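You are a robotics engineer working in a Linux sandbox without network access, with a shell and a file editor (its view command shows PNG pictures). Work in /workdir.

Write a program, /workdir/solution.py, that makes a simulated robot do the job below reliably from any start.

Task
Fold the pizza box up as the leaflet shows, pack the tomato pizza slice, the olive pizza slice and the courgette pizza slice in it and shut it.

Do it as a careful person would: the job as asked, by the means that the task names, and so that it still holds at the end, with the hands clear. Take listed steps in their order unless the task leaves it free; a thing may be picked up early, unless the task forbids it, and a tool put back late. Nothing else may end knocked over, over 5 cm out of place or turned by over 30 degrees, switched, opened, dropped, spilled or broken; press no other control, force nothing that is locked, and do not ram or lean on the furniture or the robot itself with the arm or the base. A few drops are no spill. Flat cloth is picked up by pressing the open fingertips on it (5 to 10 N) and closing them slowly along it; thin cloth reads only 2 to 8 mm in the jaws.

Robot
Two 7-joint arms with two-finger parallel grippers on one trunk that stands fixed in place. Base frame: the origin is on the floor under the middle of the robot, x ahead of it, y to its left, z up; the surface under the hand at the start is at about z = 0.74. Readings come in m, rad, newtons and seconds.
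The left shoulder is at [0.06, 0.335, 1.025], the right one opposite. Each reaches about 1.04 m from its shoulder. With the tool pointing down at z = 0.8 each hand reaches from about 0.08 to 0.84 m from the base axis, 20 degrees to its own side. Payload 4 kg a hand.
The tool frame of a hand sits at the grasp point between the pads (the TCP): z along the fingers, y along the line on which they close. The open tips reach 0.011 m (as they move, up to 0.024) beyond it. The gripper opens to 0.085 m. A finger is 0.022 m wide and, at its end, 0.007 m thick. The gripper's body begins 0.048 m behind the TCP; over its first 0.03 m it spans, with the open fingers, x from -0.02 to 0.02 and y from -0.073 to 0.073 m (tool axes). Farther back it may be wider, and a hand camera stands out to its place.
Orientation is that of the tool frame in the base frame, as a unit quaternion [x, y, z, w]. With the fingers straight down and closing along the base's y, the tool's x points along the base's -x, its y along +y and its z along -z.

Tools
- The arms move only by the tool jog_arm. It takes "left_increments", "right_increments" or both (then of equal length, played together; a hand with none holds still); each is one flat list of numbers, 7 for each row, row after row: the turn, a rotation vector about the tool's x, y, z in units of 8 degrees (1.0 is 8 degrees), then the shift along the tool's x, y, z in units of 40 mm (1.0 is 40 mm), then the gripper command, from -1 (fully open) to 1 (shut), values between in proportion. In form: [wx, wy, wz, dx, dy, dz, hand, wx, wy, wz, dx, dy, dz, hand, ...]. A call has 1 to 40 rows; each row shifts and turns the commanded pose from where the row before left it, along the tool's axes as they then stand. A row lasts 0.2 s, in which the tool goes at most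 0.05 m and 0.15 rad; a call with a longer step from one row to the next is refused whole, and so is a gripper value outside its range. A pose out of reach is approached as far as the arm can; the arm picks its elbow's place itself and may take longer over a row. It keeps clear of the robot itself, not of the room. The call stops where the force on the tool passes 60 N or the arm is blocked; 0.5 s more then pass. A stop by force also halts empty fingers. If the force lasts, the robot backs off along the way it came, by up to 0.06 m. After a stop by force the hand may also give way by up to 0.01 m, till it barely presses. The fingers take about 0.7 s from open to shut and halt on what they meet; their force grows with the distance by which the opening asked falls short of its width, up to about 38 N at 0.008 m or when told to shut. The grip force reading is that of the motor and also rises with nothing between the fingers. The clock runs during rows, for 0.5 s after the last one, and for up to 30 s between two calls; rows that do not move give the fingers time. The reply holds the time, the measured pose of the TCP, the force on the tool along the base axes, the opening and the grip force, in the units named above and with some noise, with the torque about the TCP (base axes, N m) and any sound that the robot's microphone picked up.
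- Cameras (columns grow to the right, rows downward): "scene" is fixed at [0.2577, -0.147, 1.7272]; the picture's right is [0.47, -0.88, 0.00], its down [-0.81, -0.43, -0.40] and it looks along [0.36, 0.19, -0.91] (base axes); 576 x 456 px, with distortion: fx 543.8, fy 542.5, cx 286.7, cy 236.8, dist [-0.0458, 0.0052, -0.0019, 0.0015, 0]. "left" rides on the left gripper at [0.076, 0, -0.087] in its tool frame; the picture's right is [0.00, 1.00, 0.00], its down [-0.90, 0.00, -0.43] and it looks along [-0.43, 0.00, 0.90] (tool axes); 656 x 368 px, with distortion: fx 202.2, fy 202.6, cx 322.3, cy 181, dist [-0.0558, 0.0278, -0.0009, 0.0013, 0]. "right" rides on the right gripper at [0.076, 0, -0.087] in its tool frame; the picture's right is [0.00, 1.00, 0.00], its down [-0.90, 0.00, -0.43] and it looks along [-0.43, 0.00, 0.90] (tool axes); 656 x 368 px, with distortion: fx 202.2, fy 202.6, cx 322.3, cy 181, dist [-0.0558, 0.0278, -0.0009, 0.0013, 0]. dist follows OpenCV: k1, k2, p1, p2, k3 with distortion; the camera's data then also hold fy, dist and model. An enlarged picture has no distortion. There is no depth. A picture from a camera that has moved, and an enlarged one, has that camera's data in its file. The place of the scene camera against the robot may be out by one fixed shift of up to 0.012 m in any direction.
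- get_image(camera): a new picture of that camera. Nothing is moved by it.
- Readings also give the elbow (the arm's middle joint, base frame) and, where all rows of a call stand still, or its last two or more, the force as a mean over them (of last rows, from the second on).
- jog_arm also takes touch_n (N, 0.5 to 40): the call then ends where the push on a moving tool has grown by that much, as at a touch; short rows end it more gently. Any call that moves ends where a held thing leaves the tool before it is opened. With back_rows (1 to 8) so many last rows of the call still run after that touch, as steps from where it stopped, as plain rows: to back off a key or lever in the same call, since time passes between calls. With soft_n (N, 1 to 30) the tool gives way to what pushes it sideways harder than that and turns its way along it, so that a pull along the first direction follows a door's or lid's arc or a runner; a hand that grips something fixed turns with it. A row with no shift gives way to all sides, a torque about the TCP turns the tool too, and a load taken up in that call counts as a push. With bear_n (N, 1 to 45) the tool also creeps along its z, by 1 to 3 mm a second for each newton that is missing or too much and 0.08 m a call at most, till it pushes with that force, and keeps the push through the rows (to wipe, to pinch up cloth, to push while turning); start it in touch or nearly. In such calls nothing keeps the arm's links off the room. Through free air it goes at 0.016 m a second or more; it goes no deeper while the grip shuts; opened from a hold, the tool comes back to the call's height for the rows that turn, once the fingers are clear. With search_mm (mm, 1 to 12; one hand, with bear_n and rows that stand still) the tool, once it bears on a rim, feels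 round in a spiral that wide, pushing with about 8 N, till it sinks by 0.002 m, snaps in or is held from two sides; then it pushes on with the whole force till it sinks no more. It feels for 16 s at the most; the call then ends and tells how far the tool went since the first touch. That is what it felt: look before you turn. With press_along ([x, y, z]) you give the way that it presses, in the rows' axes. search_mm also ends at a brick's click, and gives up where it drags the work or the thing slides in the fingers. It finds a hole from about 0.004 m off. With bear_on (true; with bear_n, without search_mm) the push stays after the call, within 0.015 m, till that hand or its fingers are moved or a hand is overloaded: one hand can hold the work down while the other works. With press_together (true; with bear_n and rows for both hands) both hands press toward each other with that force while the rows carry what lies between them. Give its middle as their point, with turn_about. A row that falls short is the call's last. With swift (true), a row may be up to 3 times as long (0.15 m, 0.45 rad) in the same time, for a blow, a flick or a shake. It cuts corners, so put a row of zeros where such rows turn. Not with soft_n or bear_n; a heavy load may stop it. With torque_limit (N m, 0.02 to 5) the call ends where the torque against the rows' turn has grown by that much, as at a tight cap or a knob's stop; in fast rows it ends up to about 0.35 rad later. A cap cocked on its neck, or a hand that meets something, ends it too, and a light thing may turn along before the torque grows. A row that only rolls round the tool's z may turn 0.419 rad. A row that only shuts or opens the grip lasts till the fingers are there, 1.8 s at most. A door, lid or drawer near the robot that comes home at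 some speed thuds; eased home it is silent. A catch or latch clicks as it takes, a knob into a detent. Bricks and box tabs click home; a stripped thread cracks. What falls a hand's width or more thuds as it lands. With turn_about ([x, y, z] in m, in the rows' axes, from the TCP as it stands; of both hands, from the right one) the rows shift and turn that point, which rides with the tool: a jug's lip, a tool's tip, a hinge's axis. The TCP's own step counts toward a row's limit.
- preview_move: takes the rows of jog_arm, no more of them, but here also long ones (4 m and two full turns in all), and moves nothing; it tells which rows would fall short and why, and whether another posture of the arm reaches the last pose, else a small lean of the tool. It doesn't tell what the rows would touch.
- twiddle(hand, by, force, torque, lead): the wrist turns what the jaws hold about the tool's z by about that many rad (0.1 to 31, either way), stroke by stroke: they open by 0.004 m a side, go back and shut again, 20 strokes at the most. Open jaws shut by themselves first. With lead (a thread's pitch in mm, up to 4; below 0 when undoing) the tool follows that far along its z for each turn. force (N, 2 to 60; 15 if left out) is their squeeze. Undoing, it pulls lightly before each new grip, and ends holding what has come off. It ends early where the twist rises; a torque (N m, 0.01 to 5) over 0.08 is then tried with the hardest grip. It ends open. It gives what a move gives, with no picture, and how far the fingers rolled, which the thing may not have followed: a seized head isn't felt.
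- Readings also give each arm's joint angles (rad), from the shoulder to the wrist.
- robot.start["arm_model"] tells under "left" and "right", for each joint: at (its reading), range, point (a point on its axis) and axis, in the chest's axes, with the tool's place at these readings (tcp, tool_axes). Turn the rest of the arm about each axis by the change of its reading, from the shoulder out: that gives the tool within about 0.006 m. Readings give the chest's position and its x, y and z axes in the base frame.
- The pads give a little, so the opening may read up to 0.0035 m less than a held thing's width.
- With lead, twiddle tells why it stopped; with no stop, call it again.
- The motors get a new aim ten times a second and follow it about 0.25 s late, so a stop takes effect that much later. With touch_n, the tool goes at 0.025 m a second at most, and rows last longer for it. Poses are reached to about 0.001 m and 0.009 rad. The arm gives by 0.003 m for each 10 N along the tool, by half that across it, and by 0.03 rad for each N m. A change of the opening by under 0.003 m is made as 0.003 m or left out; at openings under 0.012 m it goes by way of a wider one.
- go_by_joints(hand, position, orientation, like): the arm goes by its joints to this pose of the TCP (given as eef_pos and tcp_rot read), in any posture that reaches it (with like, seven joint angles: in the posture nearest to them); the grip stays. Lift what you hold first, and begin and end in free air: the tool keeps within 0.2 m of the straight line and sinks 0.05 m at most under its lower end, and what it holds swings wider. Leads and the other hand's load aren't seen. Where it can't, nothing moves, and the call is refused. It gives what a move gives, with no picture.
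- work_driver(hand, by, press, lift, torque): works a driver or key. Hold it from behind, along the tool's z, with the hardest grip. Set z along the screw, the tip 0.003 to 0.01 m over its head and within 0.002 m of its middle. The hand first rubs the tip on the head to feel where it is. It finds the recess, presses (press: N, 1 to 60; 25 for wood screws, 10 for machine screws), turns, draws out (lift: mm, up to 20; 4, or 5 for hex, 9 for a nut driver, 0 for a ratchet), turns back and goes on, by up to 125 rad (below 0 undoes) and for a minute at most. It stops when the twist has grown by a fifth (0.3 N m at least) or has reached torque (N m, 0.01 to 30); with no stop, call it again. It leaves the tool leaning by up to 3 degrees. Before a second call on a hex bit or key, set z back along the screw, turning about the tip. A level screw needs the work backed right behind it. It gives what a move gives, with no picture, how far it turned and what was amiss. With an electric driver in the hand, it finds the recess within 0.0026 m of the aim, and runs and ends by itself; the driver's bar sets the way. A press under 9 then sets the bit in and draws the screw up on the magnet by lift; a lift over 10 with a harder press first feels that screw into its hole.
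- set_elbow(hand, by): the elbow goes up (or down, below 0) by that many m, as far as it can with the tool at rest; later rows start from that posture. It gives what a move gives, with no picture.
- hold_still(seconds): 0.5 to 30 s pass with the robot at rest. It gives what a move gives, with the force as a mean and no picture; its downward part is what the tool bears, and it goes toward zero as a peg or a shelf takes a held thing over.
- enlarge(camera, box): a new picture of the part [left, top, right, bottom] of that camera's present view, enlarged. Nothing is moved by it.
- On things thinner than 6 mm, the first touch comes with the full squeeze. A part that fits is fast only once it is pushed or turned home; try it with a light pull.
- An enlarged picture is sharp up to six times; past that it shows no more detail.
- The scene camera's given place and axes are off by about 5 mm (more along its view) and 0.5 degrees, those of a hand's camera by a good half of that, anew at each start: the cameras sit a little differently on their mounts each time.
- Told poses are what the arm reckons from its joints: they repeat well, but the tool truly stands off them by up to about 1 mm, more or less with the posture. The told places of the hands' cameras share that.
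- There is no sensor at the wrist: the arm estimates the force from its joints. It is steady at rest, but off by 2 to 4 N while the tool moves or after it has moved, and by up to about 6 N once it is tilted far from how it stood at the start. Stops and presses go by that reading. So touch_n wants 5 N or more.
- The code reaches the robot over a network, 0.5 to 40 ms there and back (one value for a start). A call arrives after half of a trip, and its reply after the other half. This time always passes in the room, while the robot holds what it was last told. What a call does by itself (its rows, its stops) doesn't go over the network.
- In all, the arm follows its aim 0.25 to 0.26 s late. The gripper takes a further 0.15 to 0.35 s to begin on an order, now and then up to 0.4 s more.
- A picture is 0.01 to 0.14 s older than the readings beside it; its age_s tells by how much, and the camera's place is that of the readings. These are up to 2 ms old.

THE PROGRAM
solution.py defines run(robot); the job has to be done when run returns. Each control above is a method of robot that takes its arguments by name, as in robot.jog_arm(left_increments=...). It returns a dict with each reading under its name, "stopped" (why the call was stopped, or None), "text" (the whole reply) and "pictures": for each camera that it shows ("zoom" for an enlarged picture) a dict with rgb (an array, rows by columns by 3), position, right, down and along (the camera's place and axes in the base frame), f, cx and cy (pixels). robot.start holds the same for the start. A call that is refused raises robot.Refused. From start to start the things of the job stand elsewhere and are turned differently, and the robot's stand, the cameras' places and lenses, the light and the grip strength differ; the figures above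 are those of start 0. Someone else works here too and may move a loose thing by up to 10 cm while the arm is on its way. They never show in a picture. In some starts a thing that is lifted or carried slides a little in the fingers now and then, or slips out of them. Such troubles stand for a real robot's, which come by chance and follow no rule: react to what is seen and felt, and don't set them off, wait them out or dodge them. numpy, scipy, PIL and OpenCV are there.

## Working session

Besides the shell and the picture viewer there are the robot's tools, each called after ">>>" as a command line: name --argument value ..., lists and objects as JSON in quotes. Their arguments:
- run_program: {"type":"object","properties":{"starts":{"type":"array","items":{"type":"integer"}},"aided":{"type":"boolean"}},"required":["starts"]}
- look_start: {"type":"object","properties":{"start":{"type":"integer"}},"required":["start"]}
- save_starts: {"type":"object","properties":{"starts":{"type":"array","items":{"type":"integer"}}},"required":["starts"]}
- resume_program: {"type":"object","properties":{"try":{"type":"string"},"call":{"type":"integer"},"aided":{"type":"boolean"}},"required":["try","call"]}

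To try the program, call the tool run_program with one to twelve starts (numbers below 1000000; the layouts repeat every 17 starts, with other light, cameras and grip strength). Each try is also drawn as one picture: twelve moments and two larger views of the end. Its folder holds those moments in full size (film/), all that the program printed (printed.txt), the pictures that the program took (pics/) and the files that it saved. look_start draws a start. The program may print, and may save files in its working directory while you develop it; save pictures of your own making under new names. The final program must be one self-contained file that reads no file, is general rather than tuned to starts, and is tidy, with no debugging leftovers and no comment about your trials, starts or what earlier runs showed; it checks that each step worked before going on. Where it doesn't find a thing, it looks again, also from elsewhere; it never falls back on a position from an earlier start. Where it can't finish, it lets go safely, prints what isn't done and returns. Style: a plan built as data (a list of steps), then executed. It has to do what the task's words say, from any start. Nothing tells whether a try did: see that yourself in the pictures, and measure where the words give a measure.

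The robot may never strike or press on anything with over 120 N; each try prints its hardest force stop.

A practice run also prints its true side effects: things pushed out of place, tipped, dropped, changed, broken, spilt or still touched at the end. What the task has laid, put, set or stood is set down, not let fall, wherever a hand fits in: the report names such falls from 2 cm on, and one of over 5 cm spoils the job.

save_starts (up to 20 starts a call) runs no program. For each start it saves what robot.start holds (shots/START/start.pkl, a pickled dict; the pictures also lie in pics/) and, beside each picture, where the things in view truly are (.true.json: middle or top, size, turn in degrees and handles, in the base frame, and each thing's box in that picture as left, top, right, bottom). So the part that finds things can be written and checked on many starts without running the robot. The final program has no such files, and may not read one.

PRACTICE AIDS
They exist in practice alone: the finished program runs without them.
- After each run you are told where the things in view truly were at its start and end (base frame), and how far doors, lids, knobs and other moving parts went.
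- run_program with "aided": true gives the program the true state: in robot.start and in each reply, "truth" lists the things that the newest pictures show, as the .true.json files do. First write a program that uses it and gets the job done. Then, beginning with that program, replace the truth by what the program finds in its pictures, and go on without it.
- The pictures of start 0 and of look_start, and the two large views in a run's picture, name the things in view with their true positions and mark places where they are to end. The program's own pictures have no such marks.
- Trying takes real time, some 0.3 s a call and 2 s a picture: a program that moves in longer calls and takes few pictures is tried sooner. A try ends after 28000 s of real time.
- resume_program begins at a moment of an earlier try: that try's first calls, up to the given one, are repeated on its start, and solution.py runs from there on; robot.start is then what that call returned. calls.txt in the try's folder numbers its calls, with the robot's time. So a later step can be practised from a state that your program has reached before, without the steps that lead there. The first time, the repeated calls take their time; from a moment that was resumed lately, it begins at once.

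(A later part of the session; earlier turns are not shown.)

```bash
cd /workdir; cat src/d_steps.py
```

```text
# ---------------------------------------------------------------- ways of handling card

SLICE_LEAN = 10
OVER_BOX = tip_at((0, -60, 150), tool(270, SLICE_LEAN), 60)
OVER_LID = tip_at((-20, 280, 250), tool(180))


class Job:
    """The robot, what it knows, and how often it has tried the present step."""

    def __init__(self, robot):
        self.box = Box()
        self.rig = Rig(robot, self.box)
        self.eyes = Eyes(robot, self.rig, self.box)
        self.attempt = 0

    def look_from(self, hand, pose):
        self.rig.approach(hand, self.rig.within_reach(hand, pose))

    def confirm_place(self):
        """Looks again on the way to the box, which someone may have moved."""
        before = self.box.origin.copy()
        if not self.eyes.look() or np.linalg.norm(self.box.origin - before) > 20:
            raise Halt('the box is not where it was')

    def recover(self, bends):
        """Lets go, and looks for the box from above and then from higher up."""
        self.rig.let_go()
        for left, right in ((OVER_LID, OVER_BOX), (OVER_LID.moved((0, -80, 80)), OVER_BOX.moved((0, -40, 90)))):
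            for hand, pose in zip(HANDS, (left, right)):
                with suppress(Halt):
                    self.look_from(hand, pose)
            if self.eyes.look(bends):
                return


class Crease(NamedTuple):
    """A panel as a hand works on it: a point under its hinge, its way out, its length, the tool's axes."""
    foot: np.ndarray
    out: np.ndarray
    length: float
    rot: np.ndarray

    def beside(self, reach, height):
        """The fingers' leading edge so far out from the hinge and so high."""
        return edge_at(self.foot + self.out * reach + Z * height, self.rot, -self.out)

    def under(self, angle):
        """The fingers' flank bears the panel's edge at an angle."""
        sin, cos = sincos(angle)
        return self.beside(self.length * cos - 2, max(3, self.length * sin - 16))

    def against(self, angle):
        """The fingers' leading edge lies on the panel's outer face at an angle."""
        sin, cos = sincos(angle)
        radius = self.length - 11
        return self.beside(radius * cos + CARD / 2 * sin, radius * sin + CARD / 2 * (1 - cos))

    def angle_at(self, pose):
        """The inverse of `against`."""
        edge = pose.tip + to_edge(pose.rot, -self.out) - self.foot
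        return np.degrees(np.arctan2(edge[2] - CARD / 2, edge @ self.out) + CARD / 2 / (self.length - 11))


def stand_by(job, hand, pose, *later):
    """Takes a hand, off the box if it pins it, to where its work begins."""
    if job.rig.hold and job.rig.hold.hand == hand:
        job.rig.lift_off(hand, 100)
    job.rig.approach(hand, pose, *later)


def hold_down(job, hand, spot, rot, force):
    hold = job.rig.hold
    if hold and (hold.hand, hold.spot) == (hand, spot):
        return
    touch = resting_on(spot, rot)
    stand_by(job, hand, touch.raised(100), touch)
    job.confirm_place()
    job.rig.pin(hand, spot, rot, force)
    job.confirm_place()


def lift_edge(rig, hand, crease, peak=50, thrust=0):
    """Raises a flat panel by friction on its edge, so far that its crease keeps it off the table.

    A fingertip cannot get below card that lies flat. So one finger of the open hand raises the edge
    a little, and the hand then rocks over to the other finger, which by now reaches lower.
    """
    out, length, gap = crease.out, crease.length, 30
    across = np.cross(Z, out)

    def stance(reach, height, yaw, roll=0.0, lean=0.0):
        rot = turn(across, -lean) @ turn(out, roll) @ turn(Z, yaw) @ crease.rot
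        side = rot[:, 1] * np.sign(rot[:, 1] @ across) * (gap / 2 + TIP_THICKNESS)
        point = crease.foot + out * (reach + abs(side @ out)) + Z * (height - side[2])
        return edge_at(point, rot, -out, gap)

    def pushing(angle, force, yaw=-5.0):
        sin, cos = sincos(angle)
        airborne, force = min(angle / 3, 1), force + np.interp(angle, [10, 18], [0, max(thrust - force, 0)])
        load = force * (out * cos + Z * sin) + 3 * airborne * (out * sin - Z * cos) + 8 * (1 - airborne) * Z
        lean = np.interp(angle, [25, 55], [0, 20]) if thrust else 0
        return stance(length * cos, length * sin, yaw, 0.7 * min(angle, 8), lean).moved(-give @ load)

    for force in (11, 14, 17):
        rig.move(hand, stance(length + 8, 70, 5), stance(length + 8, 8, 5))
        give, brace = rig.give(hand), out * (6 - force)
        rig.move(hand, stance(length + 8, -2, 5), pushing(0, force, 5), step=5, brace=brace)
        rig.move(hand, *[pushing(angle, force, 5) for angle in (0, 1, 2, 4, 6, 8)],
                 *[pushing(8, force, yaw) for yaw in (2.5, 0, -2.5, -5)],
                 *[pushing(angle, force) for angle in (10, 12, 14, 16, 18, *arc(20, peak, 3))],
                 brace=out * (6 - max(force, thrust)) * 0.8)
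        lifted = np.linalg.norm(rig.lag(hand)) > 2.5
        rig.move(hand, *[stance(length * cos + 2, max(length * sin - 12, 8), -5, 5.6)
                         for sin, cos in map(sincos, arc(peak - 10, 20, 12))],
                 stance(length + 6, 12, -5), crease.beside(length + 8, 12), step=6, brace=0 * Z)
        if lifted:
            return
    raise Halt('the edge slips off the fingers')


def fold_over(job, hand, name, crease, peak, dwell):
    """Folds a panel past its place, to `peak`, and holds it there, since card springs back."""
    rig, start = job.rig, job.box.angle[name]
    if start < 14:
        lift_edge(rig, hand, crease)
        start = 20
    else:
        rig.move(hand, crease.beside(crease.length + 6, 70))
    start = min(start, 70)
    aim = peak + 5
    rig.move(hand, crease.under(start).moved(crease.out * 10), *map(crease.under, arc(start, 80, 10)), step=8)
    rig.move(hand, *map(crease.against, arc(80, aim, 12)), step=12)
    short = peak - crease.angle_at(rig.pose(hand))
    if short > 1:
        aim += min(short * 1.2, 10)
        rig.move(hand, crease.against(aim), step=4)
    if dwell:
        rig.wait(dwell)
    rig.move(hand, *map(crease.against, arc(aim, 72, 12)), crease.beside(crease.length + 5, 24), step=12)
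    rig.move(hand, crease.beside(crease.length + 5, 100))


def flank_at(point, normal, rot, low, top):
    """The shut fingers, their lowest point at height `low`, touch an upright face that ends at `top`."""
    fingers = SHUT_FINGERS @ rot.T
    height = low - fingers[:, 2].min()
    within = fingers[fingers[:, 2] + height <= top]
    return tip_at(point + Z * height - normal * (within @ normal).min(), rot)


# ---------------------------------------------------------------- the steps

def survey(job):
    """Finds the blank and the free table round it, and learns how the hands' cameras sit."""
    far_views, views = job.eyes.find_blank(), []
    for left, right in ((tip_at((-14, 80, 200), tool(180), FULL_GAP), tip_at((0, -170, 200), tool(0), FULL_GAP)),
                        (tip_at((0, 220, 170), tool(270), FULL_GAP), tip_at((0, -60, 190), tool(270, 20), FULL_GAP))):
        job.look_from('left', left)
        job.look_from('right', right)
        views += job.eyes.views()
    job.eyes.calibrate(far_views, views)


def slide_box(job):
    """Presses a fingertip of each hand on the card and slides it to where it is best worked on."""
    rig, box = job.rig, job.box
    touch = {'left': resting_on((0, 255, CARD), tool(270, -5)),
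             'right': resting_on((0, -163 if box.angle['near side'] < 10 else 0, CARD), tool(270, 20))}
    for hand in HANDS:
        stand_by(job, hand, touch[hand].raised(110), touch[hand])
    job.confirm_place()
    origin, yaw, _ = job.eyes.table.best_place(box)
    rig.play({hand: [pose.raised(12), pose.raised(1)] for hand, pose in touch.items()})
    press = {hand: rig.pressed(hand, pose, 9) for hand, pose in touch.items()}
    rig.play({hand: [pose] for hand, pose in press.items()}, step=3)

    def carried(pose, part):
        rot = turn(Z, wrapped(yaw - box.yaw) * part)
        return Pose(rot @ pose.tcp + box.from_world(origin) * part, rot @ pose.rot)

    parts = arc(0, 1, 1 / 14)[1:]
    rig.play({hand: [carried(pose, part) for part in parts] for hand, pose in press.items()}, step=15)
    box.origin, box.yaw = origin, yaw
    rig.play({hand: [pose.raised(8), pose.raised(130)] for hand, pose in touch.items()}, step=20)


BASE_BY_RIGHT = ('right', (0, -25, CARD), tool(270, 45), 22)
BASE_BY_LEFT = ('left', (0, 45, CARD), tool(90, -40), 32)
WALL_BY_RIGHT = ('right', (-91.5, -25, 53), tool(90, 38), 22)
OVER_BACK_WALL = tip_at((15, 130, 150), tool(0))
OVER_FRONT_WALL = tip_at((0, -170, 150), tool(0, 10))
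OVER_FLAP = tip_at((10, 340, 150), tool(0))


def fold_side(job, side):
    sx = SIDES[side]
    lean = job.rig.lean_for('left', (sx * 165, 5, 0))
    crease = Crease(np.array([sx * 91.5, 5, 0]), sx * X, 51.5, tool(0, 0, -lean))
    above = crease.beside(45, 110)
    stand_by(job, 'left', OVER_BACK_WALL, crease.beside(60, 0), crease.against(150))
    hold_down(job, *BASE_BY_RIGHT)
    job.rig.move('left', above.moved(Y * 100), above)
    fold_over(job, 'left', f'{side} side', crease, 154 + 5 * job.attempt, 7)
    job.rig.move('left', above.moved(Y * 100), OVER_BACK_WALL)


def take_stations(job, end, *later):
    """One hand pins the base and the other, which is returned with its pose, waits over one end."""
    hand, station, hold = (('left', OVER_BACK_WALL, BASE_BY_RIGHT) if end == 'back'
                           else ('right', OVER_FRONT_WALL, BASE_BY_LEFT))
    stand_by(job, hand, station, *later)
    hold_down(job, *hold)
    return hand, station


def front_corner_tool(side):
    return tool(0, 12, -22 if side == 'far' else 0)


def fold_ear(job, side, end):
    """Sweeps an ear round until it nearly lies on its side wall; it springs back to square.

    The push is low and far out, or else it would tilt the wall and dig the ear into the card below.
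    """
    sx, sy = SIDES[side], ENDS[end]
    rot = tool(0, -12) if end == 'back' else front_corner_tool(side)

    def against(angle, gap=0):
        sin, cos = sincos(angle)
        along, normal = np.array([-sx * sin, sy * cos, 0]), np.array([sx * cos, sy * sin, 0])
        point = np.array([sx * 91.5, sy * 78.2, 0]) + along * 45
        return flank_at(point + normal * (CARD / 2 + gap), normal, rot, np.interp(angle, [0, 70, 150], [12, 22, 12]), 51)

    start = min(job.box.angle[f'{side} {end} ear'] - 20, 60)
    start, peak = (-48 if start < 0 else start), (174 if end == 'back' else 170) + 4 * job.attempt
    hand, station = take_stations(job, end, against(start, 6), against(peak))
    job.rig.move(hand, against(start, 6).raised(70), against(start, 6))
    job.rig.move(hand, *map(against, arc(start, 120, 15)), step=12)
    job.rig.move(hand, *map(against, (135, 150, 160, peak)), step=8)
    if job.attempt:
        job.rig.wait(3)
    job.rig.move(hand, *map(against, arc(160, 72, 15)), against(72, 4).raised(20), step=12)
    job.rig.move(hand, against(72, 4).raised(70), station)


def true_side(job, side):
    """Nudges a side wall upright, as its ears push it outward; friction in its crease keeps it there."""
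    sx, rot = SIDES[side], front_corner_tool(side)
    facing = sx * (1 if job.box.angle[f'{side} side'] < 90 else -1)
    depth = 2.5 + 1.5 * job.attempt if facing == sx else job.attempt

    def at(clearance):
        point = np.array([sx * 91.5 + facing * (CARD / 2 + clearance), -45, 0])
        return flank_at(point, facing * X, rot, 36, 52)

    hand, station = take_stations(job, 'front', at(15), at(0))
    job.rig.move(hand, at(15).raised(60), at(15))
    job.rig.move(hand, at(-depth), step=5)
    job.rig.move(hand, at(12), at(12).raised(20), step=10)
    job.rig.move(hand, at(12).raised(60), station)


def crease_inner_wall(job):
    """Breaks in the inner wall's crease, so that it and not its close neighbour gives when the wall is rolled."""
    inner = Crease(np.array([0, -139.3, 0]), -Y, 48.7, tool(270))
    station = inner.beside(70, 130)
    stand_by(job, 'right', station, inner.beside(58, 0), inner.beside(20, 40)._replace(rot=tool(270, -20)))
    hold_down(job, *BASE_BY_LEFT)
    lift_edge(job.rig, 'right', inner, 62, 19)
    job.rig.move('right', inner.beside(70, 50), station)


def tabs_clicked(job):
    return job.rig.clicks >= 2


def lock_front(job):
    """Rolls the inner wall over the ears, and presses its tabs into their slots."""
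    rig = job.rig

    def rolling(y, z, lean):
        return edge_at((-30, y, z + 1.8), tool(270, lean, -15), -Y)

    def roll(*path, **options):
        rig.move('right', *[rolling(*point) for point in path], swing=0.05, **options)

    ridge = resting_on((62, -77, 55), tool(180, 0, 4))
    pinch = tip_at((-30, -78.2, 14), tool(0, 0, -15), 0)
    seat = resting_on((-40, -77, 55), pinch.rot)
    stand_by(job, 'right', rolling(-215, 110, 20), rolling(-48, 71, 20), rolling(-80, 0, -2), pinch)
    hold_down(job, *BASE_BY_LEFT)
    roll((-220, 40, 20), (-215, 6, 20), step=20)
    roll((-182, 6, 20), *[(-102 - 70 * sincos(angle)[1], 70 * sincos(angle)[0] - 7, 20) for angle in arc(18, 108, 15)],
         step=6)
    roll((-65, 62, 20), (-52, 61, 20), (-50, 52, 20), (-52, 40, 20), (-57, 32, 20), step=4)
    roll((-63, 26, 10), (-69, 22, 0), (-73, 20, 0), (-79, 16, -2), step=4, brace=-7 * Y)
    roll((-80, 0, -2), (-80, -11, -2), step=4)

    stand_by(job, 'left', ridge.moved((0, 80, 70)), ridge)
    rig.move('left', ridge.raised(35), ridge.raised(10))
    rig.move('left', rig.pressed('left', ridge, 32), step=3)
    roll((-72, 5, 0), (-50, 25, 0), step=6)
    rig.move('right', rolling(-50, 25, 0).backed(70), pinch.opened(40).backed(80))
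    rig.move('right', pinch.opened(40), step=15)
    for _ in range(3):
        rig.grip('right', 0)
        rig.move('left', rig.pressed('left', ridge, 12), step=4)
        rig.play({'left': [rig.pressed('left', ridge.raised(-1), 40)], 'right': [pinch]}, step=4)
        rig.move('right', rig.pressed('right', pinch.raised(-8), 35), step=3)
        rig.move('right', rig.pose('right').opened(0), step=6)
        rig.move('right', rig.pose('right').opened(40))
        rig.move('right', pinch.opened(40))
        if tabs_clicked(job):
            break
    rig.move('right', pinch.opened(40).backed(65))
    if tabs_clicked(job):
        rig.grip('right', 0)
        rig.move('right', seat.raised(10))
        rig.move('right', rig.pressed('right', seat, 28), step=3)
        rig.lift_off('right', 50)
    rig.move('right', OVER_FRONT_WALL)
    rig.lift_off('left', 70)
    rig.move('left', tip_at((0, 100, 160), tool(180)))


def hold_lid(job, side):
    x, heading, lean = (35, -25, 48) if side == 'near' else (-10, -35, 45)
    hold_down(job, 'right', (x, 215, CARD), turn(Z, heading) @ tool(270, lean), 24)


def fold_wing(job, side):
    sx = SIDES[side]
    spin = 0 if side == 'near' else 180
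    lean = job.rig.lean_for('left', (sx * 150, 222, 0))
    crease = Crease(np.array([sx * 87, 222, 0]), sx * X, 43.4, tool(spin, 0, -lean))
    above, station = crease.beside(40, 110), tip_at(OVER_FLAP.tip, tool(spin))
< truncated lines 338-411 >
...and stands round a slice: the slice's turn away from the box's y, and the hand's leans."""
    heading: float
    leans: tuple

    def at(self, point, height, gap=60):
        """The hand's pose with the slice's underside at a height."""
        rot = turn(Z, self.heading) @ tool(270, *self.leans)
        clearance = 1.9 + np.abs(rot[2, :2]) @ (PAD_HALF_WIDTH, SLICE_WIDTH / 2)
        return tip_at((*point[:2], height + clearance), rot, SLICE_WIDTH - 5).opened(gap)

    def turned(self, heading):
        return self._replace(heading=heading)


def lie_of(job, piece):
    """A slice's centre in the box frame, and its turn away from the box's y."""
    return job.box.from_world(piece.centre), wrapped(piece.yaw - job.box.yaw - 90, 180)


def in_slot(job, piece, kind):
    (x, y, _), heading = lie_of(job, piece)
    return abs(x - 1.3 * SLOTS[kind]) < 19 and abs(y - 2) < 30 and abs(heading) < 14


def spot_slice(job, kind):
    """The slice to pack next: one that lies askew in the box, or else the loose one that is most like its kind."""
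    eyes = job.eyes
    earlier = list(SLOTS)[:list(SLOTS).index(kind)]
    for piece in eyes.packed():
        if not any(in_slot(job, piece, other) for other in earlier):
            return piece
    for x, y in SEARCH_PLACES:
        if eyes.loose:
            break
        with suppress(Halt):
            job.look_from('right', job.rig.from_world(tip_at((x, y, TABLE + 190), tool(270), 60)))
            eyes.loose = eyes.loose_in(eyes.view('right'))
    if not eyes.loose:
        raise Halt(f'the {kind} slice is not to be seen')
    return max(eyes.loose, key=lambda piece: piece.likeness[kind])


def hover_over_slice(job, kind):
    """Goes over the slice, and follows it until a look from there finds it below. Gives its centre and the grip."""
    rig, eyes, piece = job.rig, job.eyes, spot_slice(job, kind)

    def way(grip):
        return [grip.at(centre, 110), grip.at(centre, 10), grip.turned(grip.heading / 2).at(centre * 0.9, 40),
                grip.turned(0).at((SLOTS[kind], 2), 70)]

    def ease(grip):
        return min(rig.posture('right', way(grip))[0], 0.3) - abs(grip.heading) / 900 - GRIP_LEANS.index(grip.leans) / 12

    for look in range(4):
        centre, heading = lie_of(job, piece)
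        grip = max((Grip(option, leans) for option in (heading, heading - np.copysign(180, heading))
                    for leans in GRIP_LEANS), key=ease)
        stand_by(job, 'right', *way(grip))
        view = eyes.view('right')
        seen = find_slices(view, job.box) if eyes.inside(piece) else eyes.loose_in(view)
        if look == 0 and not eyes.inside(piece):
            piece = max(seen, key=lambda other: other.likeness[kind], default=piece)
        if not seen:
            break
        piece = min(seen, key=lambda other, place=piece.centre: np.linalg.norm(other.centre - place))
        now, turned = lie_of(job, piece)
        if np.linalg.norm(now - centre) < 20:
            eyes.loose = [other for other in seen if other is not piece and not eyes.inside(other)]
            return now, grip.turned(grip.heading + wrapped(turned - heading, 180))
    eyes.loose = []
    raise Halt(f'the {kind} slice is not where it was')


def outer_slices(job):
    """Where the slices beside the box's side walls lie across it."""
    places = [lie_of(job, piece)[0][0] for piece in job.eyes.packed()]
    return min(places, default=0), max(places, default=0)


def feels_slice(rig):
    """Whether the right fingers press on something. The force is slight, so several readings are averaged."""
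    forces = []
    for _ in range(4):
        rig.wait(0.5)
        forces.append(rig.squeeze('right'))
    return np.mean(forces) > 0.6


def squeeze_gently(rig):
    """Closes the fingers on a slice no more than it takes to hold it, since it dents. Gives their opening."""
    for pinch in (3.5, 4, 4.7):
        with suppress(Halt):
            rig.grip('right', SLICE_WIDTH - pinch)
        rig.wait(1)
        if feels_slice(rig):
            return SLICE_WIDTH - pinch
        release(rig)
    raise Halt('no slice is felt between the fingers')


def release(rig):
    with suppress(Halt):
        rig.grip('right', SLICE_WIDTH + 2)


def carry(job, *poses, **options):
    """Moves a slice. The robot stops when it feels the light grip change; if the slice is still there, it goes on."""
    for pose in poses:
        for stops_left in range(4, -1, -1):
            try:
                job.rig.move('right', pose, **options)
                break
            except Halt:
                if not (stops_left and job.rig.felt_slip()):
                    raise
                job.eyes.slip()


def set_down(job, pose):
    """Lowers a slice to a pose, or onto whatever it meets before."""
    with suppress(Halt):
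        carry(job, pose, step=5, touch_n=8)


def pick_slice(job, kind):
    """Puts the open fingers round a slice. Gives its centre and the grip."""
    rig = job.rig
    centre, grip = hover_over_slice(job, kind)
    rig.move('right', grip.at(centre, centre[2] + 45))
    if not job.eyes.still_lies(centre, grip.heading):
        job.eyes.loose = []
        raise Halt(f'the {kind} slice has been moved')
    gap = SLICE_WIDTH + (5 if over_base(centre) else 18)
    rig.move('right', grip.at(centre, centre[2] + 28, gap))
    rig.move('right', grip.at(centre, centre[2], gap), step=5, touch_n=8)
    return centre, grip


def pack_slice(job, kind):
    """Carries a slice low over the table to the box, over the front wall, and sets it down inside."""
    rig, eyes, x = job.rig, job.eyes, SLOTS[kind] or np.mean(outer_slices(job))
    centre, grip = pick_slice(job, kind)
    square, gap = grip.turned(0), squeeze_gently(rig)
    try:
        eyes.note_grip()
        carry(job, grip.at(centre, 28 if over_base(centre) else 40, gap), step=10)
        slid = eyes.slip()
        if not over_base(centre):
            clear_of_box = [grip.at((centre[0], -165), 40, gap)] if centre[1] > -165 else []
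            carry(job, *clear_of_box, square.at((x, -165), 40, gap), step=20, swing=0.1)
            slid = eyes.slip()
            carry(job, square.at((x, -150 - slid), 66, gap), square.at((x, 2 - slid), 66, gap), step=25)
        carry(job, square.at((x, 2 - slid), 28, gap), step=15, swing=0.1)
        set_down(job, square.at((x, 2 - eyes.slip()), CARD + 0.5, gap))
    except Halt:
        eyes.loose = []
        if feels_slice(rig):
            put_back(job, grip.at(centre, centre[2] + 0.5, gap))
        raise
    finally:
        release(rig)
    rig.move('right', rig.aimed('right').backed(60), step=15)
    rig.move('right', OVER_BOX)


def put_back(job, pose):
    """Returns a slice that is badly held to the pose at which it was picked up."""
    rig, now = job.rig, job.rig.aimed('right')
    height = 75 if (now.tip[1] > -140) != over_base(pose.tip) else now.tip[2]
    for next_pose in (now.raised(height - now.tip[2]), pose.raised(height - pose.tip[2])):
        with suppress(Halt):
            rig.move('right', next_pose, step=15, swing=0.1)
    with suppress(Halt):
        rig.move('right', pose, step=5, touch_n=8)


def make_room(job):
    """Opens the fingers between the two outer slices, which pushes them apart for the third."""
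    rig, rot = job.rig, tool(270, SLICE_LEAN)
    between, middle = tip_at((np.mean(outer_slices(job)), 2, 8), rot), tip_at((0, 2, 8), rot)
    stand_by(job, 'right', OVER_BOX.opened(0), between)
    rig.move('right', between.raised(60), between.raised(22))
    rig.move('right', between, step=5, touch_n=10)
    with suppress(Halt):
        rig.move('right', *[middle.opened(gap) for gap in arc(14, 46 + 3 * job.attempt, 9)])
        rig.wait(0.5)
    rig.grip('right', 32)
    rig.move('right', middle.opened(32).raised(60), OVER_BOX)


def shut_lid(job):
    """The left hand brings the lid down while the right one tucks its flap in behind the front wall."""
    rig, angle = job.rig, job.box.angle

    def backstop(y, z, gap=FULL_GAP):
        return edge_at((0, y, z), tool(90, 35), Y, gap)

    def on_flap(lid, flap, radius=31):
        sin_lid, cos_lid = sincos(90 + lid)
        sin, cos = sincos(90 + lid + flap)
        return edge_at((0, 81.5 + 152.9 * cos_lid + radius * cos + CARD / 2 * sin,
                        52.6 + 152.9 * sin_lid + radius * sin - CARD / 2 * cos),
                       tool(90, np.interp(flap, [45, 100], [30, 15])), Y)

    def astride(lid):
        """One finger of the open hand lies behind the back wall and the other on the lid."""
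        sin, cos = sincos(lid)
        lean = np.degrees(np.arccos((2 * cos - 10.6 * sin - CARD / 2) / FULL_GAP)) - lid
        return pad_at((0, 83.5, 42), tool(180, -lean), Y, FULL_GAP)

    def finger_on_lid(rot, gap):
        sin, cos = sincos(64)
        return pad_at((0, 81.5 - 62 * sin + CARD / 2 * cos, 52.6 + 62 * cos + CARD / 2 * sin), rot, -Y, gap)

    wall, lid = angle['back wall'], angle['lid']
    first = on_lid(0, wall, lid, 25)
    stand_by(job, 'right', backstop(-140, 120), backstop(-83, 25), on_flap(66, 60), on_flap(76, 104))
    stand_by(job, 'left', first.backed(170), first, on_lid(0, 90, 68, 55), astride(65), astride(92))
    job.confirm_place()
    rig.play({'right': [backstop(-105, 25), backstop(-83, 25)], 'left': [first.backed(60), first.backed(12)]}, step=20)
    rig.move('left', *[on_lid(0, wall + (90 - wall) * part, lid + (max(lid, 32) - lid) * part, 25)
                       for part in arc(0, 1, 0.2)],
             *[on_lid(0, 90, next_lid, 55) for next_lid in arc(min(max(lid, 35), 68), 68, 8)], step=12)
    rig.move('left', finger_on_lid(tool(270, -25), 0), finger_on_lid(astride(65).rot, 0))
    rig.move('left', *[finger_on_lid(astride(65).rot, gap) for gap in (*arc(5, FULL_GAP, 5), FULL_GAP, FULL_GAP)])
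    rig.move('left', astride(65), step=5)

    rig.move('right', backstop(-150, 30), backstop(-160, 125, 0), on_flap(64, angle['flap'] - 28, 36), step=20)
    rig.move('right', on_flap(64, angle['flap'] - 8), on_flap(65, angle['flap'] + 2),
             *[on_flap(66, flap) for flap in arc(angle['flap'] + 9, 104, 10)], step=6)
    down = arc(68, 76, 2)
    rig.play({'right': [on_flap(lid, 104) for lid in down], 'left': list(map(astride, down))}, step=12)
    rig.move('left', astride(80), step=3, swing=0.03)
    rig.move('right', on_flap(76, 102).moved((0, -35, 3)), step=5)
    rig.move('left', *map(astride, (84, 88, 91)), step=4, swing=0.03)
    rig.wait(7)
    rig.move('left', astride(91).moved((0, 8, 15)), step=4)
    rig.play({'left': [astride(91).moved((0, 60, 130))], 'right': [backstop(-170, 150, 0)]})


# ---------------------------------------------------------------- the plan

class Step(NamedTuple):
    """An action, the check that it has worked, and a looser check with which the job can still go on.

    `bends` holds the angles at which the panels that it folds should come to rest.
    """
    name: str
    action: Callable
    arguments: tuple
    bends: dict
    done: Callable
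    passable: Callable = None


def folded(panel, low, high=180):
    return lambda job: low <= job.box.angle[panel] <= high


def packed(kind):
    return lambda job: any(in_slot(job, piece, kind) for piece in job.eyes.packed())


def holds(count):
    return lambda job: len(job.eyes.packed()) >= count


def table_mapped(job):
    return job.eyes.table is not None


def well_placed(job):
    return job.eyes.table.best_place(job.box)[2] < 10


def can_slide(job):
    return table_mapped(job) and job.box.angle['lid'] < 5


def front_rolled(job):
    return job.box.locked


def front_locked(job):
    return front_rolled(job) and tabs_clicked(job)


def lid_clear(job):
    return job.box.angle['lid'] + job.box.angle['back wall'] >= 11


def lid_shut(job):
    return job.box.angle['lid'] + job.box.angle['back wall'] >= 173


def room_made(job):
    return np.ptp(outer_slices(job)) >= 103


def always(job):
    return True


SLIDE = Step('slide the box within easy reach', slide_box, (), {}, well_placed, always)
PLAN = [
    Step('find the blank', survey, (), {}, table_mapped),
    SLIDE,
    *[Step(f'fold the {side} side up', fold_side, (side,),
           {f'{side} side': 93, f'{side} front ear': -40, f'{side} back ear': -40},
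           folded(f'{side} side', 87), folded(f'{side} side', 80))
      for side in SIDES],
    *[Step(f'fold the {side} {end} ear in', fold_ear, (side, end), {f'{side} {end} ear': 88},
           folded(f'{side} {end} ear', 79), folded(f'{side} {end} ear', 65))
      for side, end in (('far', 'back'), ('near', 'back'), ('near', 'front'), ('far', 'front'))],
    *[Step(f'set the {side} side upright', true_side, (side,), {f'{side} side': 91},
           folded(f'{side} side', 88.5, 93.5), always)
      for side in SIDES],
    SLIDE,
    Step('crease the inner wall', crease_inner_wall, (), {'inner wall': 31}, folded('inner wall', 23)),
    Step('fold the front wall up, roll the inner wall over and lock it', lock_front, (), LOCKED,
         front_locked, front_rolled),
    SLIDE,
    *[Step(f'fold the {side} wing up', fold_wing, (side,), {f'{side} wing': 94},
           folded(f'{side} wing', 88), folded(f'{side} wing', 82))
      for side in SIDES],
    Step('fold the flap up', fold_flap, (), {'flap': 54}, folded('flap', 42)),
    Step('lift the lid off the table', lift_lid, (), {'lid': 15}, lid_clear),
    Step('fold the back wall up', raise_back, (), {'back wall': 43, 'lid': 18}, folded('back wall', 28)),
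    Step('pack the tomato slice', pack_slice, ('tomato',), {}, packed('tomato'), holds(1)),
    Step('pack the olive slice', pack_slice, ('olive',), {}, packed('olive'), holds(2)),
    Step('make room for the third slice', make_room, (), {}, room_made, always),
    Step('pack the courgette slice', pack_slice, ('courgette',), {}, packed('courgette'), holds(3)),
    Step('shut the lid', shut_lid, (), {'back wall': 88, 'lid': 93, 'flap': 87}, lid_shut),
]
TRIES = 3
HALTS = 5


def perform(job, step):
    """Acts and looks until the step's check holds. Tells whether the job can go on."""
    tries = halts = 0
    while not step.done(job):
        if tries == TRIES or halts == HALTS:
            return bool(step.passable and step.passable(job))
        try:
            job.attempt = tries
            step.action(job, *step.arguments)
            tries += 1
            if not job.eyes.look(step.bends):
                raise Halt('the box is not seen well enough from here')
        except Halt as halt:
            print(f'{step.name}: {halt}')
            halts += 1
            job.recover(step.bends)
            if step is not SLIDE and can_slide(job):
                perform(job, SLIDE)
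    return True


def run(robot):
    job = Job(robot)
    for index, step in enumerate(PLAN):
        if not perform(job, step):
            print('Not done:', '; '.join(left.name for left in PLAN[index:]))
            break
    job.rig.let_go()
```

```bash
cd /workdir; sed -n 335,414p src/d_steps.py
```

```text
    lean = job.rig.lean_for('left', (sx * 150, 222, 0))
    crease = Crease(np.array([sx * 87, 222, 0]), sx * X, 43.4, tool(spin, 0, -lean))
    above, station = crease.beside(40, 110), tip_at(OVER_FLAP.tip, tool(spin))
    stand_by(job, 'left', station, crease.beside(52, 0), crease.against(150))
    hold_lid(job, side)
    job.rig.move('left', above.moved(Y * 100), above)
    fold_over(job, 'left', f'{side} wing', crease, 157 + 5 * job.attempt, 7)
    job.rig.move('left', above.moved(Y * 100), station)


def fold_flap(job):
    """Folds the flap just past square. Left springy, it grips the front wall and keeps the lid shut."""
    crease = Crease(np.array([-10, 285.5, 0]), Y, 44, tool(270))
    stand_by(job, 'left', crease.beside(50, 130), crease.beside(52, 0), crease.against(110))
    hold_lid(job, 'far')
    fold_over(job, 'left', 'flap', crease, 106 + 10 * job.attempt, 0)
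    job.rig.move('left', crease.beside(50, 150))


def behind_lid(x, y, z, lean):
    return edge_at((x, y, z), tool(270, -lean), -Y)


def on_lid(x, wall, lid, radius):
    """The left fingers touch the lid's outer face, at given angles of the back wall and the lid."""
    sin_wall, cos_wall = sincos(wall)
    sin, cos = sincos(wall + lid)
    return behind_lid(x, 81.5 + 51.1 * cos_wall + radius * cos + CARD / 2 * sin,
                      CARD / 2 + 51.1 * sin_wall + radius * sin - CARD / 2 * cos, np.clip(120 - wall - lid, 15, 55))


BEHIND_LID = behind_lid(-55, 370, 130, 25)


def lift_lid(job):
    """Hooks the lid up by its slanting flap, so that the fingers can get under it."""
    sin, cos = sincos(job.box.angle['flap'])
    reach = 152.9 + (17.5 * cos + CARD / 2) / sin

    def hooked(angle):
        sin, cos = sincos(angle)
        return behind_lid(-55, 132.6 + reach * cos - 19 * sin, CARD / 2 + reach * sin + 19 * cos,
                          np.interp(angle, [0, 10], [42, 55]))

    peak = 55 + 6 * job.attempt
    stand_by(job, 'left', BEHIND_LID, hooked(0), hooked(peak))
    hold_down(job, *WALL_BY_RIGHT)
    job.rig.move('left', behind_lid(-55, 350, 45, 42), behind_lid(-55, 340, 18, 42), hooked(0).moved((0, 4, -2)),
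                 *map(hooked, (2, 4, 6, 8, *arc(10, peak, 5))), step=15)
    job.rig.move('left', *map(hooked, arc(peak, 25, 10)), behind_lid(-55, 335, 80, 55), step=15)
    job.rig.move('left', BEHIND_LID, OVER_LID)


def raise_back(job):
    """Pushes the lid close to its hinge, so that the back wall folds up against its ears."""
    rig = job.rig
    stand_by(job, 'left', BEHIND_LID, behind_lid(-55, 270, 24, 48), on_lid(-55, 0, 55, 48), on_lid(-55, 90, 32, 48))
    hold_down(job, *WALL_BY_RIGHT)
    rig.move('left', behind_lid(-55, 340, 60, 45), behind_lid(-55, 325, 24, 48))
    rig.move('left', behind_lid(-55, 270, 24, 48), behind_lid(-55, 262, 45, 55),
             *[on_lid(-55, 0, lid, 135) for lid in (25, 30, 40, 50, 55)], on_lid(-55, 0, 55, 48), step=15)
    rig.move('left', *[on_lid(-55, wall, np.interp(wall, [0, 30], [55, 32]), 48)
                       for wall in (5, 10, 15, *arc(20, 90, 10))], step=12)
    rig.wait(7)
    rig.move('left', *[on_lid(-55, wall, lid, 48) for wall, lid in ((80, 30), (70, 25), (55, 20), (45, 15), (38, 10))],
             step=12)
    rig.move('left', rig.aimed('left').backed(130), BEHIND_LID, OVER_LID)
    stand_by(job, 'right', OVER_BOX)


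SLOTS = {'tomato': 39, 'olive': -39, 'courgette': 0}
SEARCH_PLACES = [(560, -200), (700, -200), (480, -330), (640, -400), (420, -100)]
GRIP_LEANS = [(SLICE_LEAN, 0), (20, 0), (30, 0), (20, 10), (20, -10)]  # more lean gives more reach


class Grip(NamedTuple):
    """How the right hand stands round a slice: the slice's turn away from the box's y, and the hand's leans."""
    heading: float
    leans: tuple
```

```bash
cd /workdir; cat src/b_rig.py
```

```text
# ---------------------------------------------------------------- moving the arms

class Arm:
    """Kinematics and stiffness of one arm, in the base frame."""

    JOINT_GIVE = np.diag([1.12, 1.1, 0.88, 1.07, 4.1, 3.1, 3.1])  # mrad for each N m
    WRIST_GIVE = 0.29  # mm for each N along the tool
    SWIVELS = (-1.3, -1.0, -0.75, -0.5, -0.25, 0.0)
    FREE_JOINTS = [0, 1, 3, 4, 5, 6]

    def __init__(self, start, hand):
        model = start['arm_model'][hand]
        chest, place = np.array(start['chest axes']).T, np.array(start['chest position'])
        self.home = np.array(model['at'])
        self.low, self.high = np.array(model['range']).T
        self.points = (np.array(model['point']) @ chest.T + place) * 1000
        self.axes = np.array(model['axis']) @ chest.T
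        self.axes /= np.linalg.norm(self.axes, axis=1, keepdims=True)
        self.tcp = (chest @ model['tcp'] + place) * 1000
        self.rot = chest @ np.array(model['tool_axes']).T
        self.shoulder = self.points[1]

    def forward(self, joints):
        """The TCP, the tool's axes, and a point and the direction of each joint's axis."""
        rot, shift, points, axes = np.eye(3), np.zeros(3), [], []
        for point, axis, change in zip(self.points, self.axes, np.degrees(joints - self.home)):
            points.append(rot @ point + shift)
            axes.append(rot @ axis)
            rot = rot @ turn(axis, change)
            shift = points[-1] - rot @ point
        return rot @ self.tcp + shift, rot @ self.rot, np.array(points), np.array(axes)

    def inverse(self, joints, pose):
        """Joint angles for a pose, found from the given ones with the elbow's swivel kept; or None."""
        joints = joints.copy()
        for _ in range(25):
            tcp, rot, points, axes = self.forward(joints)
            error = np.r_[pose.tcp - tcp, 300 * cv2.Rodrigues(pose.rot @ rot.T)[0].ravel()]
            if np.linalg.norm(error) < 0.5:
                return joints
            jac = np.vstack([np.cross(axes, tcp - points).T, 300 * axes.T])[:, self.FREE_JOINTS]
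            change = np.linalg.solve(jac.T @ jac + 60 * np.eye(6), jac.T @ error)
            joints[self.FREE_JOINTS] += change * min(1, 0.4 / np.abs(change).max())
        return None

    def follow(self, swivel, poses):
        """The joint angles at a run of poses, with the elbow up and the wrist not flipped; or None."""
        joints = self.home.copy()
        joints[2] = swivel
        _, rot, _, axes = self.forward(joints)
        spin = rot.T @ poses[0].rot
        joints[6] += np.arctan2(spin[1, 0] - spin[0, 1], spin[0, 0] + spin[1, 1]) * (axes[6] @ rot[:, 2])
        path = []
        for pose in poses:
            joints = self.inverse(joints, pose)
            if joints is None:
                return None
            if not path:
                joints[6] = wrapped(joints[6], 2 * np.pi)
            path.append(joints)

    def posture(self, poses):
        """How much joint travel the best posture leaves at all the poses, and that posture at the first."""
        best = (-np.inf, None)
        for swivel in self.SWIVELS:
            path = self.follow(swivel, poses)
            if path is not None:
                room = min((path - self.low).min(), (self.high - path).min(), path[:, 5].min(), 0.5)
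                score = room - 0.1 * abs(swivel + 0.6)
                if score > best[0]:
                    best = (score, path[0])
        return best

    def give(self, joints):
        """The matrix that turns a force on the fingertips (N) into the shift of the TCP."""
        tcp, rot, points, axes = self.forward(joints)
        at_tcp = np.cross(axes, tcp - points).T / 1000
        at_tip = np.cross(axes, tcp + rot[:, 2] * finger_length(0) - points).T / 1000
        return at_tcp @ self.JOINT_GIVE @ at_tip.T + self.WRIST_GIVE * np.outer(rot[:, 2], rot[:, 2])


class Hold(NamedTuple):
    """A hand that pins the box down: the spot (box frame), and its aim and give (base frame)."""
    hand: str
    spot: tuple
    aim: Pose
    give: np.ndarray


class Rig:
    """Moves the hands through poses that are given in the box frame."""

    MOST_GIVE = 28.0  # a hand that lags its aim by much more counts as blocked

    def __init__(self, robot, box):
        self.robot, self.box, self.reading = robot, box, robot.start
        self.arms = {hand: Arm(robot.start, hand) for hand in HANDS}
        self.aim = {hand: self.sensed(hand) for hand in HANDS}
        self.hold = None
        self.clicks = 0

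    def to_world(self, pose):
        return Pose(self.box.to_world(pose.tcp), self.box.axes @ pose.rot, pose.gap)

    def from_world(self, pose):
        return Pose(self.box.from_world(pose.tcp), self.box.axes.T @ pose.rot, pose.gap)

    def sensed(self, hand):
        """The measured pose in the base frame."""
        return Pose(np.array(self.reading[f'{hand}_eef_pos']) * 1000,
                    Rotation.from_quat(self.reading[f'{hand}_tcp_rot']).as_matrix(),
                    float(np.clip(self.reading[f'{hand}_opening'] * 1000, 0, FULL_GAP)))

    def pose(self, hand):
        return self.from_world(self.sensed(hand))

    def aimed(self, hand):
        return self.from_world(self.aim[hand])

    def lag(self, hand):
        """How far the hand is pushed off its aim."""
        return self.pose(hand).tcp - self.aimed(hand).tcp

    def squeeze(self, hand):
        return self.reading[f'{hand}_finger_force']

    def felt_slip(self):
        """Whether the last move was stopped because a held thing seemed to leave the fingers."""
        return 'left the tool' in str(self.reading['stopped'])

    def give(self, hand):
        give = self.arms[hand].give(np.array(self.reading[f'{hand}_joint angles']))
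        return self.box.axes.T @ give @ self.box.axes

    def lean_for(self, hand, point):
        """The lean toward its shoulder that a hand needs to reach a point with some travel to spare."""
        distance = np.linalg.norm((self.box.to_world(point) - self.arms[hand].shoulder)[:2])
        return float(np.degrees(np.arcsin(np.clip((distance - 700) / 324, 0, 0.5))))

    def call(self, control, **arguments):
        try:
            self.reading = getattr(self.robot, control)(**arguments)
        except self.robot.Refused as refusal:
            self.resync()
            raise Halt(f'{control} was refused: {refusal}') from None
        self.clicks += str(self.reading.get('heard')).count('click')
        if self.reading['stopped']:
            self.resync()
            raise Halt(f'the arm stopped: {self.reading["stopped"]}')

    def resync(self):
        """After a stop, the robot aims at where its hands are."""
        self.aim = {hand: self.sensed(hand).opened(self.aim[hand].gap) for hand in HANDS}
        self.hold = None

    def offset(self, hand, pose):
        """The shift (base frame) and the turn (tool frame, rad) from a hand's aim to a pose."""
        aim = self.aim[hand]
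        return pose.tcp - aim.tcp, Rotation.from_matrix(aim.rot.T @ pose.rot).as_rotvec()

    def rows(self, hand, pose, count):
        shift, spin = (part / count for part in self.offset(hand, pose))
        rot, rows = self.aim[hand].rot, []
        for _ in range(count):
            rows.append([*np.degrees(spin) / 8, *rot.T @ shift / 40, 1 - 2 * pose.gap / FULL_GAP])
            rot = rot @ cv2.Rodrigues(spin)[0]
        self.aim[hand] = pose
        return rows

    def play(self, ways, step=35, swing=0.14, brace=None, **options):
        """Moves each hand through its list of poses, in step with the other.

        A row goes at most `step` and turns at most `swing` (rad). With `brace`, the holding hand
        gets ready, as the move goes on, to bear that sideways force without creeping.
        """
        rows = {hand: [] for hand in ways}
        for index in range(max(map(len, ways.values()))):
            poses = {hand: self.to_world(way[min(index, len(way) - 1)]) for hand, way in ways.items()}
            sizes = [np.linalg.norm(self.offset(hand, pose), axis=1) / (step, swing) for hand, pose in poses.items()]
            count = max(1, int(np.ceil(np.max(sizes))))
            for hand, pose in poses.items():
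                rows[hand] += self.rows(hand, pose, count)
        total = len(next(iter(rows.values())))
        if brace is not None:
            hand, _, aim, give = self.hold
            rows[hand] = self.rows(hand, aim.moved(-give @ self.box.axes @ brace), total)
        for way in rows.values():
            way.append([0] * 6 + way[-1][6:])
        for first in range(0, total + 1, 40):
            increments = {f'{hand}_increments': np.ravel(way[first:first + 40]).tolist() for hand, way in rows.items()}
            self.call('jog_arm', **increments, **options)
        for hand in ways:
            if np.linalg.norm(self.lag(hand)) > 8 and np.linalg.norm(self.reading[f'{hand}_ft_force']) < 4:
                self.aim[hand] = self.sensed(hand).opened(self.aim[hand].gap)
                raise Halt(f'the {hand} arm fell short')

    def move(self, hand, *poses, **options):
        self.play({hand: poses}, **options)

    def grip(self, hand, gap):
        self.move(hand, self.aimed(hand).opened(gap))

    def wait(self, seconds):
        self.call('hold_still', seconds=seconds)

    def within_reach(self, hand, pose):
        """A pose from which to look, drawn in toward the shoulder if the arm would have to stretch for it."""
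        out = (pose.tcp - self.box.from_world(self.arms[hand].shoulder)) * (1, 1, 0)
        return pose.moved(-out * max(0, 1 - 660 / np.linalg.norm(out)))

    def posture(self, hand, poses):
        return self.arms[hand].posture([self.to_world(pose) for pose in poses])

    def approach(self, hand, pose, *later):
        """Goes through free air to a pose, in a posture that also suits the later poses."""
        _, joints = self.posture(hand, (pose, *later))
        if joints is None:
            raise Halt(f'the work is out of the {hand} arm\'s reach')
        goal = self.to_world(pose)
        self.call('go_by_joints', hand=hand, position=list(goal.tcp / 1000),
                  orientation=list(Rotation.from_matrix(goal.rot).as_quat()), like=list(joints))
        self.aim[hand] = goal.opened(self.aim[hand].gap)
        if abs(self.aim[hand].gap - pose.gap) > 1:
            self.grip(hand, pose.gap)

    def pressed(self, hand, pose, force):
        """The aim at which a hand that touches at a pose presses straight down with a force."""
        sink = self.give(hand)[:, 2]
        return pose.moved(-sink * min(force, self.MOST_GIVE / np.linalg.norm(sink)))

    def pin(self, hand, spot, rot, force):
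        """Pins the box down at a spot, from a pose above it."""
        touch = resting_on(spot, rot)
        self.move(hand, touch.raised(12), touch.raised(1))
        self.move(hand, self.pressed(hand, touch, force), step=6)
        give = self.box.axes @ self.give(hand) @ self.box.axes.T
        self.hold = Hold(hand, spot, self.aim[hand], give)

    def lift_off(self, hand, height):
        """Eases a pressing hand's force off where it stands, then lifts it."""
        rest = self.aimed(hand)._replace(tcp=self.pose(hand).tcp)
        self.move(hand, rest.raised(4), step=8)
        self.move(hand, rest.raised(height))
        if self.hold and self.hold.hand == hand:
            self.hold = None

    def let_go(self):
        """Draws both hands back along their fingers and up, clear of everything on the table."""
        for hand in HANDS:
            for _ in range(2):
                pose = self.pose(hand)._replace(gap=self.aim[hand].gap)
                if pose.tip[2] >= 95:
                    break
                try:
                    if self.squeeze(hand) > 0.6 and self.sensed(hand).gap > 3:
                        pose = pose.opened(min(self.sensed(hand).gap + 14, FULL_GAP))
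                        self.move(hand, pose)
                    back = pose.backed(min((110 - pose.tip[2]) / -pose.rot[2, 2], 200))
                    self.move(hand, back, step=20)
                except Halt:
                    continue
        self.hold = None
```

```bash
cd /workdir; ls runs/068_start2010 | head -100; grep -n "" runs/068_start2010/log.txt | sed -n 1,400p | cut -c1-260 | grep -n -i -E "lift the lid|back wall|STEP|step" | head -40
```

```text
calls.txt
data.pkl
film
film.png
log.txt
pics
printed.txt
solution.py
state00.pkl
state01.pkl
state02.pkl
state03.pkl
state04.pkl
state05.pkl
state06.pkl
state07.pkl
state08.pkl
state09.pkl
state10.pkl
state11.pkl
state12.pkl
state13.pkl
state14.pkl
state15.pkl
state16.pkl
state17.pkl
state18.pkl
state19.pkl
state20.pkl
state21.pkl
state22.pkl
state23.pkl
state24.pkl
v002_find_blank.pkl
v007_survey.pkl
v011_survey.pkl
v013_look.pkl
v019_look.pkl
v025_look.pkl
v029_look.pkl
v035_look.pkl
v039_look.pkl
v043_look.pkl
v057_look.pkl
v072_look.pkl
v080_look.pkl
v088_look.pkl
v094_look.pkl
v098_look.pkl
v105_look.pkl
v113_look.pkl
v120_look.pkl
v127_look.pkl
v135_look.pkl
v168_look.pkl
v172_look.pkl
v178_look.pkl
v182_look.pkl
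v186_look.pkl
v199_look.pkl
v205_look.pkl
v209_look.pkl
v222_look.pkl
v234_look.pkl
v240_look.pkl
v244_look.pkl
v249_look.pkl
v255_look.pkl
v268_look.pkl
v273_look.pkl
v277_look.pkl
v289_look.pkl
v294_look.pkl
v298_look.pkl
v310_look.pkl
v312_slice.pkl
v314_low.pkl
v323_grip.pkl
v325_held.pkl
v328_held.pkl
v332_held.pkl
v338_look.pkl
v340_slice.pkl
v342_slice.pkl
v344_low.pkl
v353_grip.pkl
v355_held.pkl
v358_held.pkl
v362_held.pkl
v368_look.pkl
v378_look.pkl
v380_slice.pkl
v382_low.pkl
v391_grip.pkl
v393_held.pkl
v396_held.pkl
v400_held.pkl
v406_look.pkl
v411_look.pkl
v427_look.pkl
224:224:== 17 lift the lid off the table (call 234)
242:242:== 18 fold the back wall up (call 255)
```

```bash
cd /workdir; sed -n 205,285p runs/068_start2010/log.txt | cut -c1-330
```

```text
215 445s fold_over:1159 L e3,1,2 F5,0,1 | 
216 447s fold_over:1160 L e1,1,3 F3,1,4 | 
217 455s fold_over:1166 hold | 
218 458s fold_over:1167 L | 
219 459s fold_over:1168 L | 
220 461s fold_wing:1369 L | 
222 LOOK  0.4s 386:0.86 moved -0.2,0.1,-0.0 fag=92.0(95:0.93) 
== 16 fold the flap up (call 222)
223 467s fold_flap:1375 go_b L | 
224 468s lift_edge:1133 L | 
225 470s lift_edge:1135 L e1,8,5 F0,12,7 R e6,2,23 F-3,-5,23 | 
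226 476s lift_edge:1136 L e1,7,4 F0,11,3 R e6,2,24 F-3,-5,24 | 
227 479s lift_edge:1141 L R e4,5,24 F-5,-4,24 | 
228 482s fold_over:1159 L e-1,2,0 F-1,5,0 | 
229 484s fold_over:1160 L e-1,1,-0 F0,5,-0 | 
230 486s fold_over:1167 L | 
231 487s fold_over:1168 L | 
232 488s fold_flap:1378 L | 
234 LOOK  0.4s 321:0.76 moved -0.1,-0.2,-0.1 flp=52.8(124:0.81) 
== 17 lift the lid off the table (call 234)
235 491s lift_lid:1407 go_b L | 
236 493s hold_down:1104 R e2,0,0 F-1,1,-0 | 
237 494s hold_down:1104 R | 
238 502s hold_down:1104 go_b R | 
240 LOOK  0.2s 666:0.76 moved -2.2,1.5,-0.6 
241 504s hold_down:1106 R | 
242 505s hold_down:1106 R e1,2,13 F-4,-1,20 | 
244 LOOK  0.2s 514:0.85 moved 0.6,0.6,0.1 
245 511s lift_lid:1409 L e0,-1,0 F2,3,-4 | 
246 514s lift_lid:1411 L e-0,-0,-0 F2,1,-3 | 
247 518s lift_lid:1412 L | 
249 LOOK  4.4s 712:0.71 moved 16.2,-55.8,5.6 l=7.6(79:0.69) 
250 526s lift_lid:1407 go_b L | 
251 532s lift_lid:1409 L e0,0,-1 F2,3,-4 | 
252 536s lift_lid:1411 L e0,-1,0 F2,2,-3 | 
253 540s lift_lid:1412 L | 
255 LOOK  1.0s 706:0.71 moved 2.3,-19.1,1.9 l=11.1(53:0.46) 
== 18 fold the back wall up (call 255)
256 544s raise_bac:1418 go_b L | 
257 546s raise_bac:1420 L | 
258 550s raise_bac:1421 L e0,0,0 F3,4,-2 | 
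259 554s raise_bac:1423 L e4,6,8 F2,15,10 | 
260 562s raise_bac:1425 hold | 
261 565s raise_bac:1426 L | 
262 570s raise_bac:1428 L | 
263 571s raise_bac:1429 R | 
264 572s raise_bac:1429 R | 
265 579s raise_bac:1429 go_b R | 
266 581s raise_bac:1429 R | 
268 LOOK  9.8s 764:0.55 moved 33.8,-115.9,7.7 bw=9.8(63:0.61) l=6.8(92:0.43) 
269 594s raise_bac:1418 go_b L | 
270 601s hold_down:1104 go_b R | 
271 603s hold_down:1104 R | 
273 LOOK  2.0s 535:0.50 moved -3.5,-6.3,-0.3 
274 606s hold_down:1106 R | 
275 608s hold_down:1106 R e3,0,10 F-3,0,19 | 
277 LOOK  1.9s 374:0.58 moved 0.6,8.5,-0.6 
278 611s raise_bac:1420 L | 
279 616s raise_bac:1421 L e0,0,1 F3,4,-1 | 
280 620s raise_bac:1423 L e1,-0,2 F1,2,-1 | 
281 628s raise_bac:1425 hold | 
282 631s raise_bac:1426 L | 
283 636s raise_bac:1428 L | 
284 637s raise_bac:1429 R | 
285 638s raise_bac:1429 R | 
286 646s raise_bac:1429 go_b R | 
287 647s raise_bac:1429 R | 
289 LOOK  8.4s 888:0.72 moved 21.2,-32.0,8.8 bw=13.4(69:0.62) l=39.6(88:0.73) 
290 659s raise_bac:1418 go_b L | 
291 667s hold_down:1104 go_b R | 
292 669s hold_down:1104 R | 
294 LOOK  0.2s 470:0.76 moved -3.1,-0.4,-0.7 
295 670s hold_down:1106 R | 
296 672s hold_down:1106 R e1,-1,5 F-2,0,9 | 
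298 LOOK  1.8s 328:0.59 moved 3.0,-4.0,-0.1 
299 675s raise_bac:1420 L e0,-0,1 F3,2,-1 | 
300 680s raise_bac:1421 L e-0,0,0 F4,5,-0 | 
301 684s raise_bac:1423 L e2,4,6 F4,14,8 | 
302 692s raise_bac:1425 hold | 
303 696s raise_bac:1426 L | 
304 700s raise_bac:1428 L | 
```

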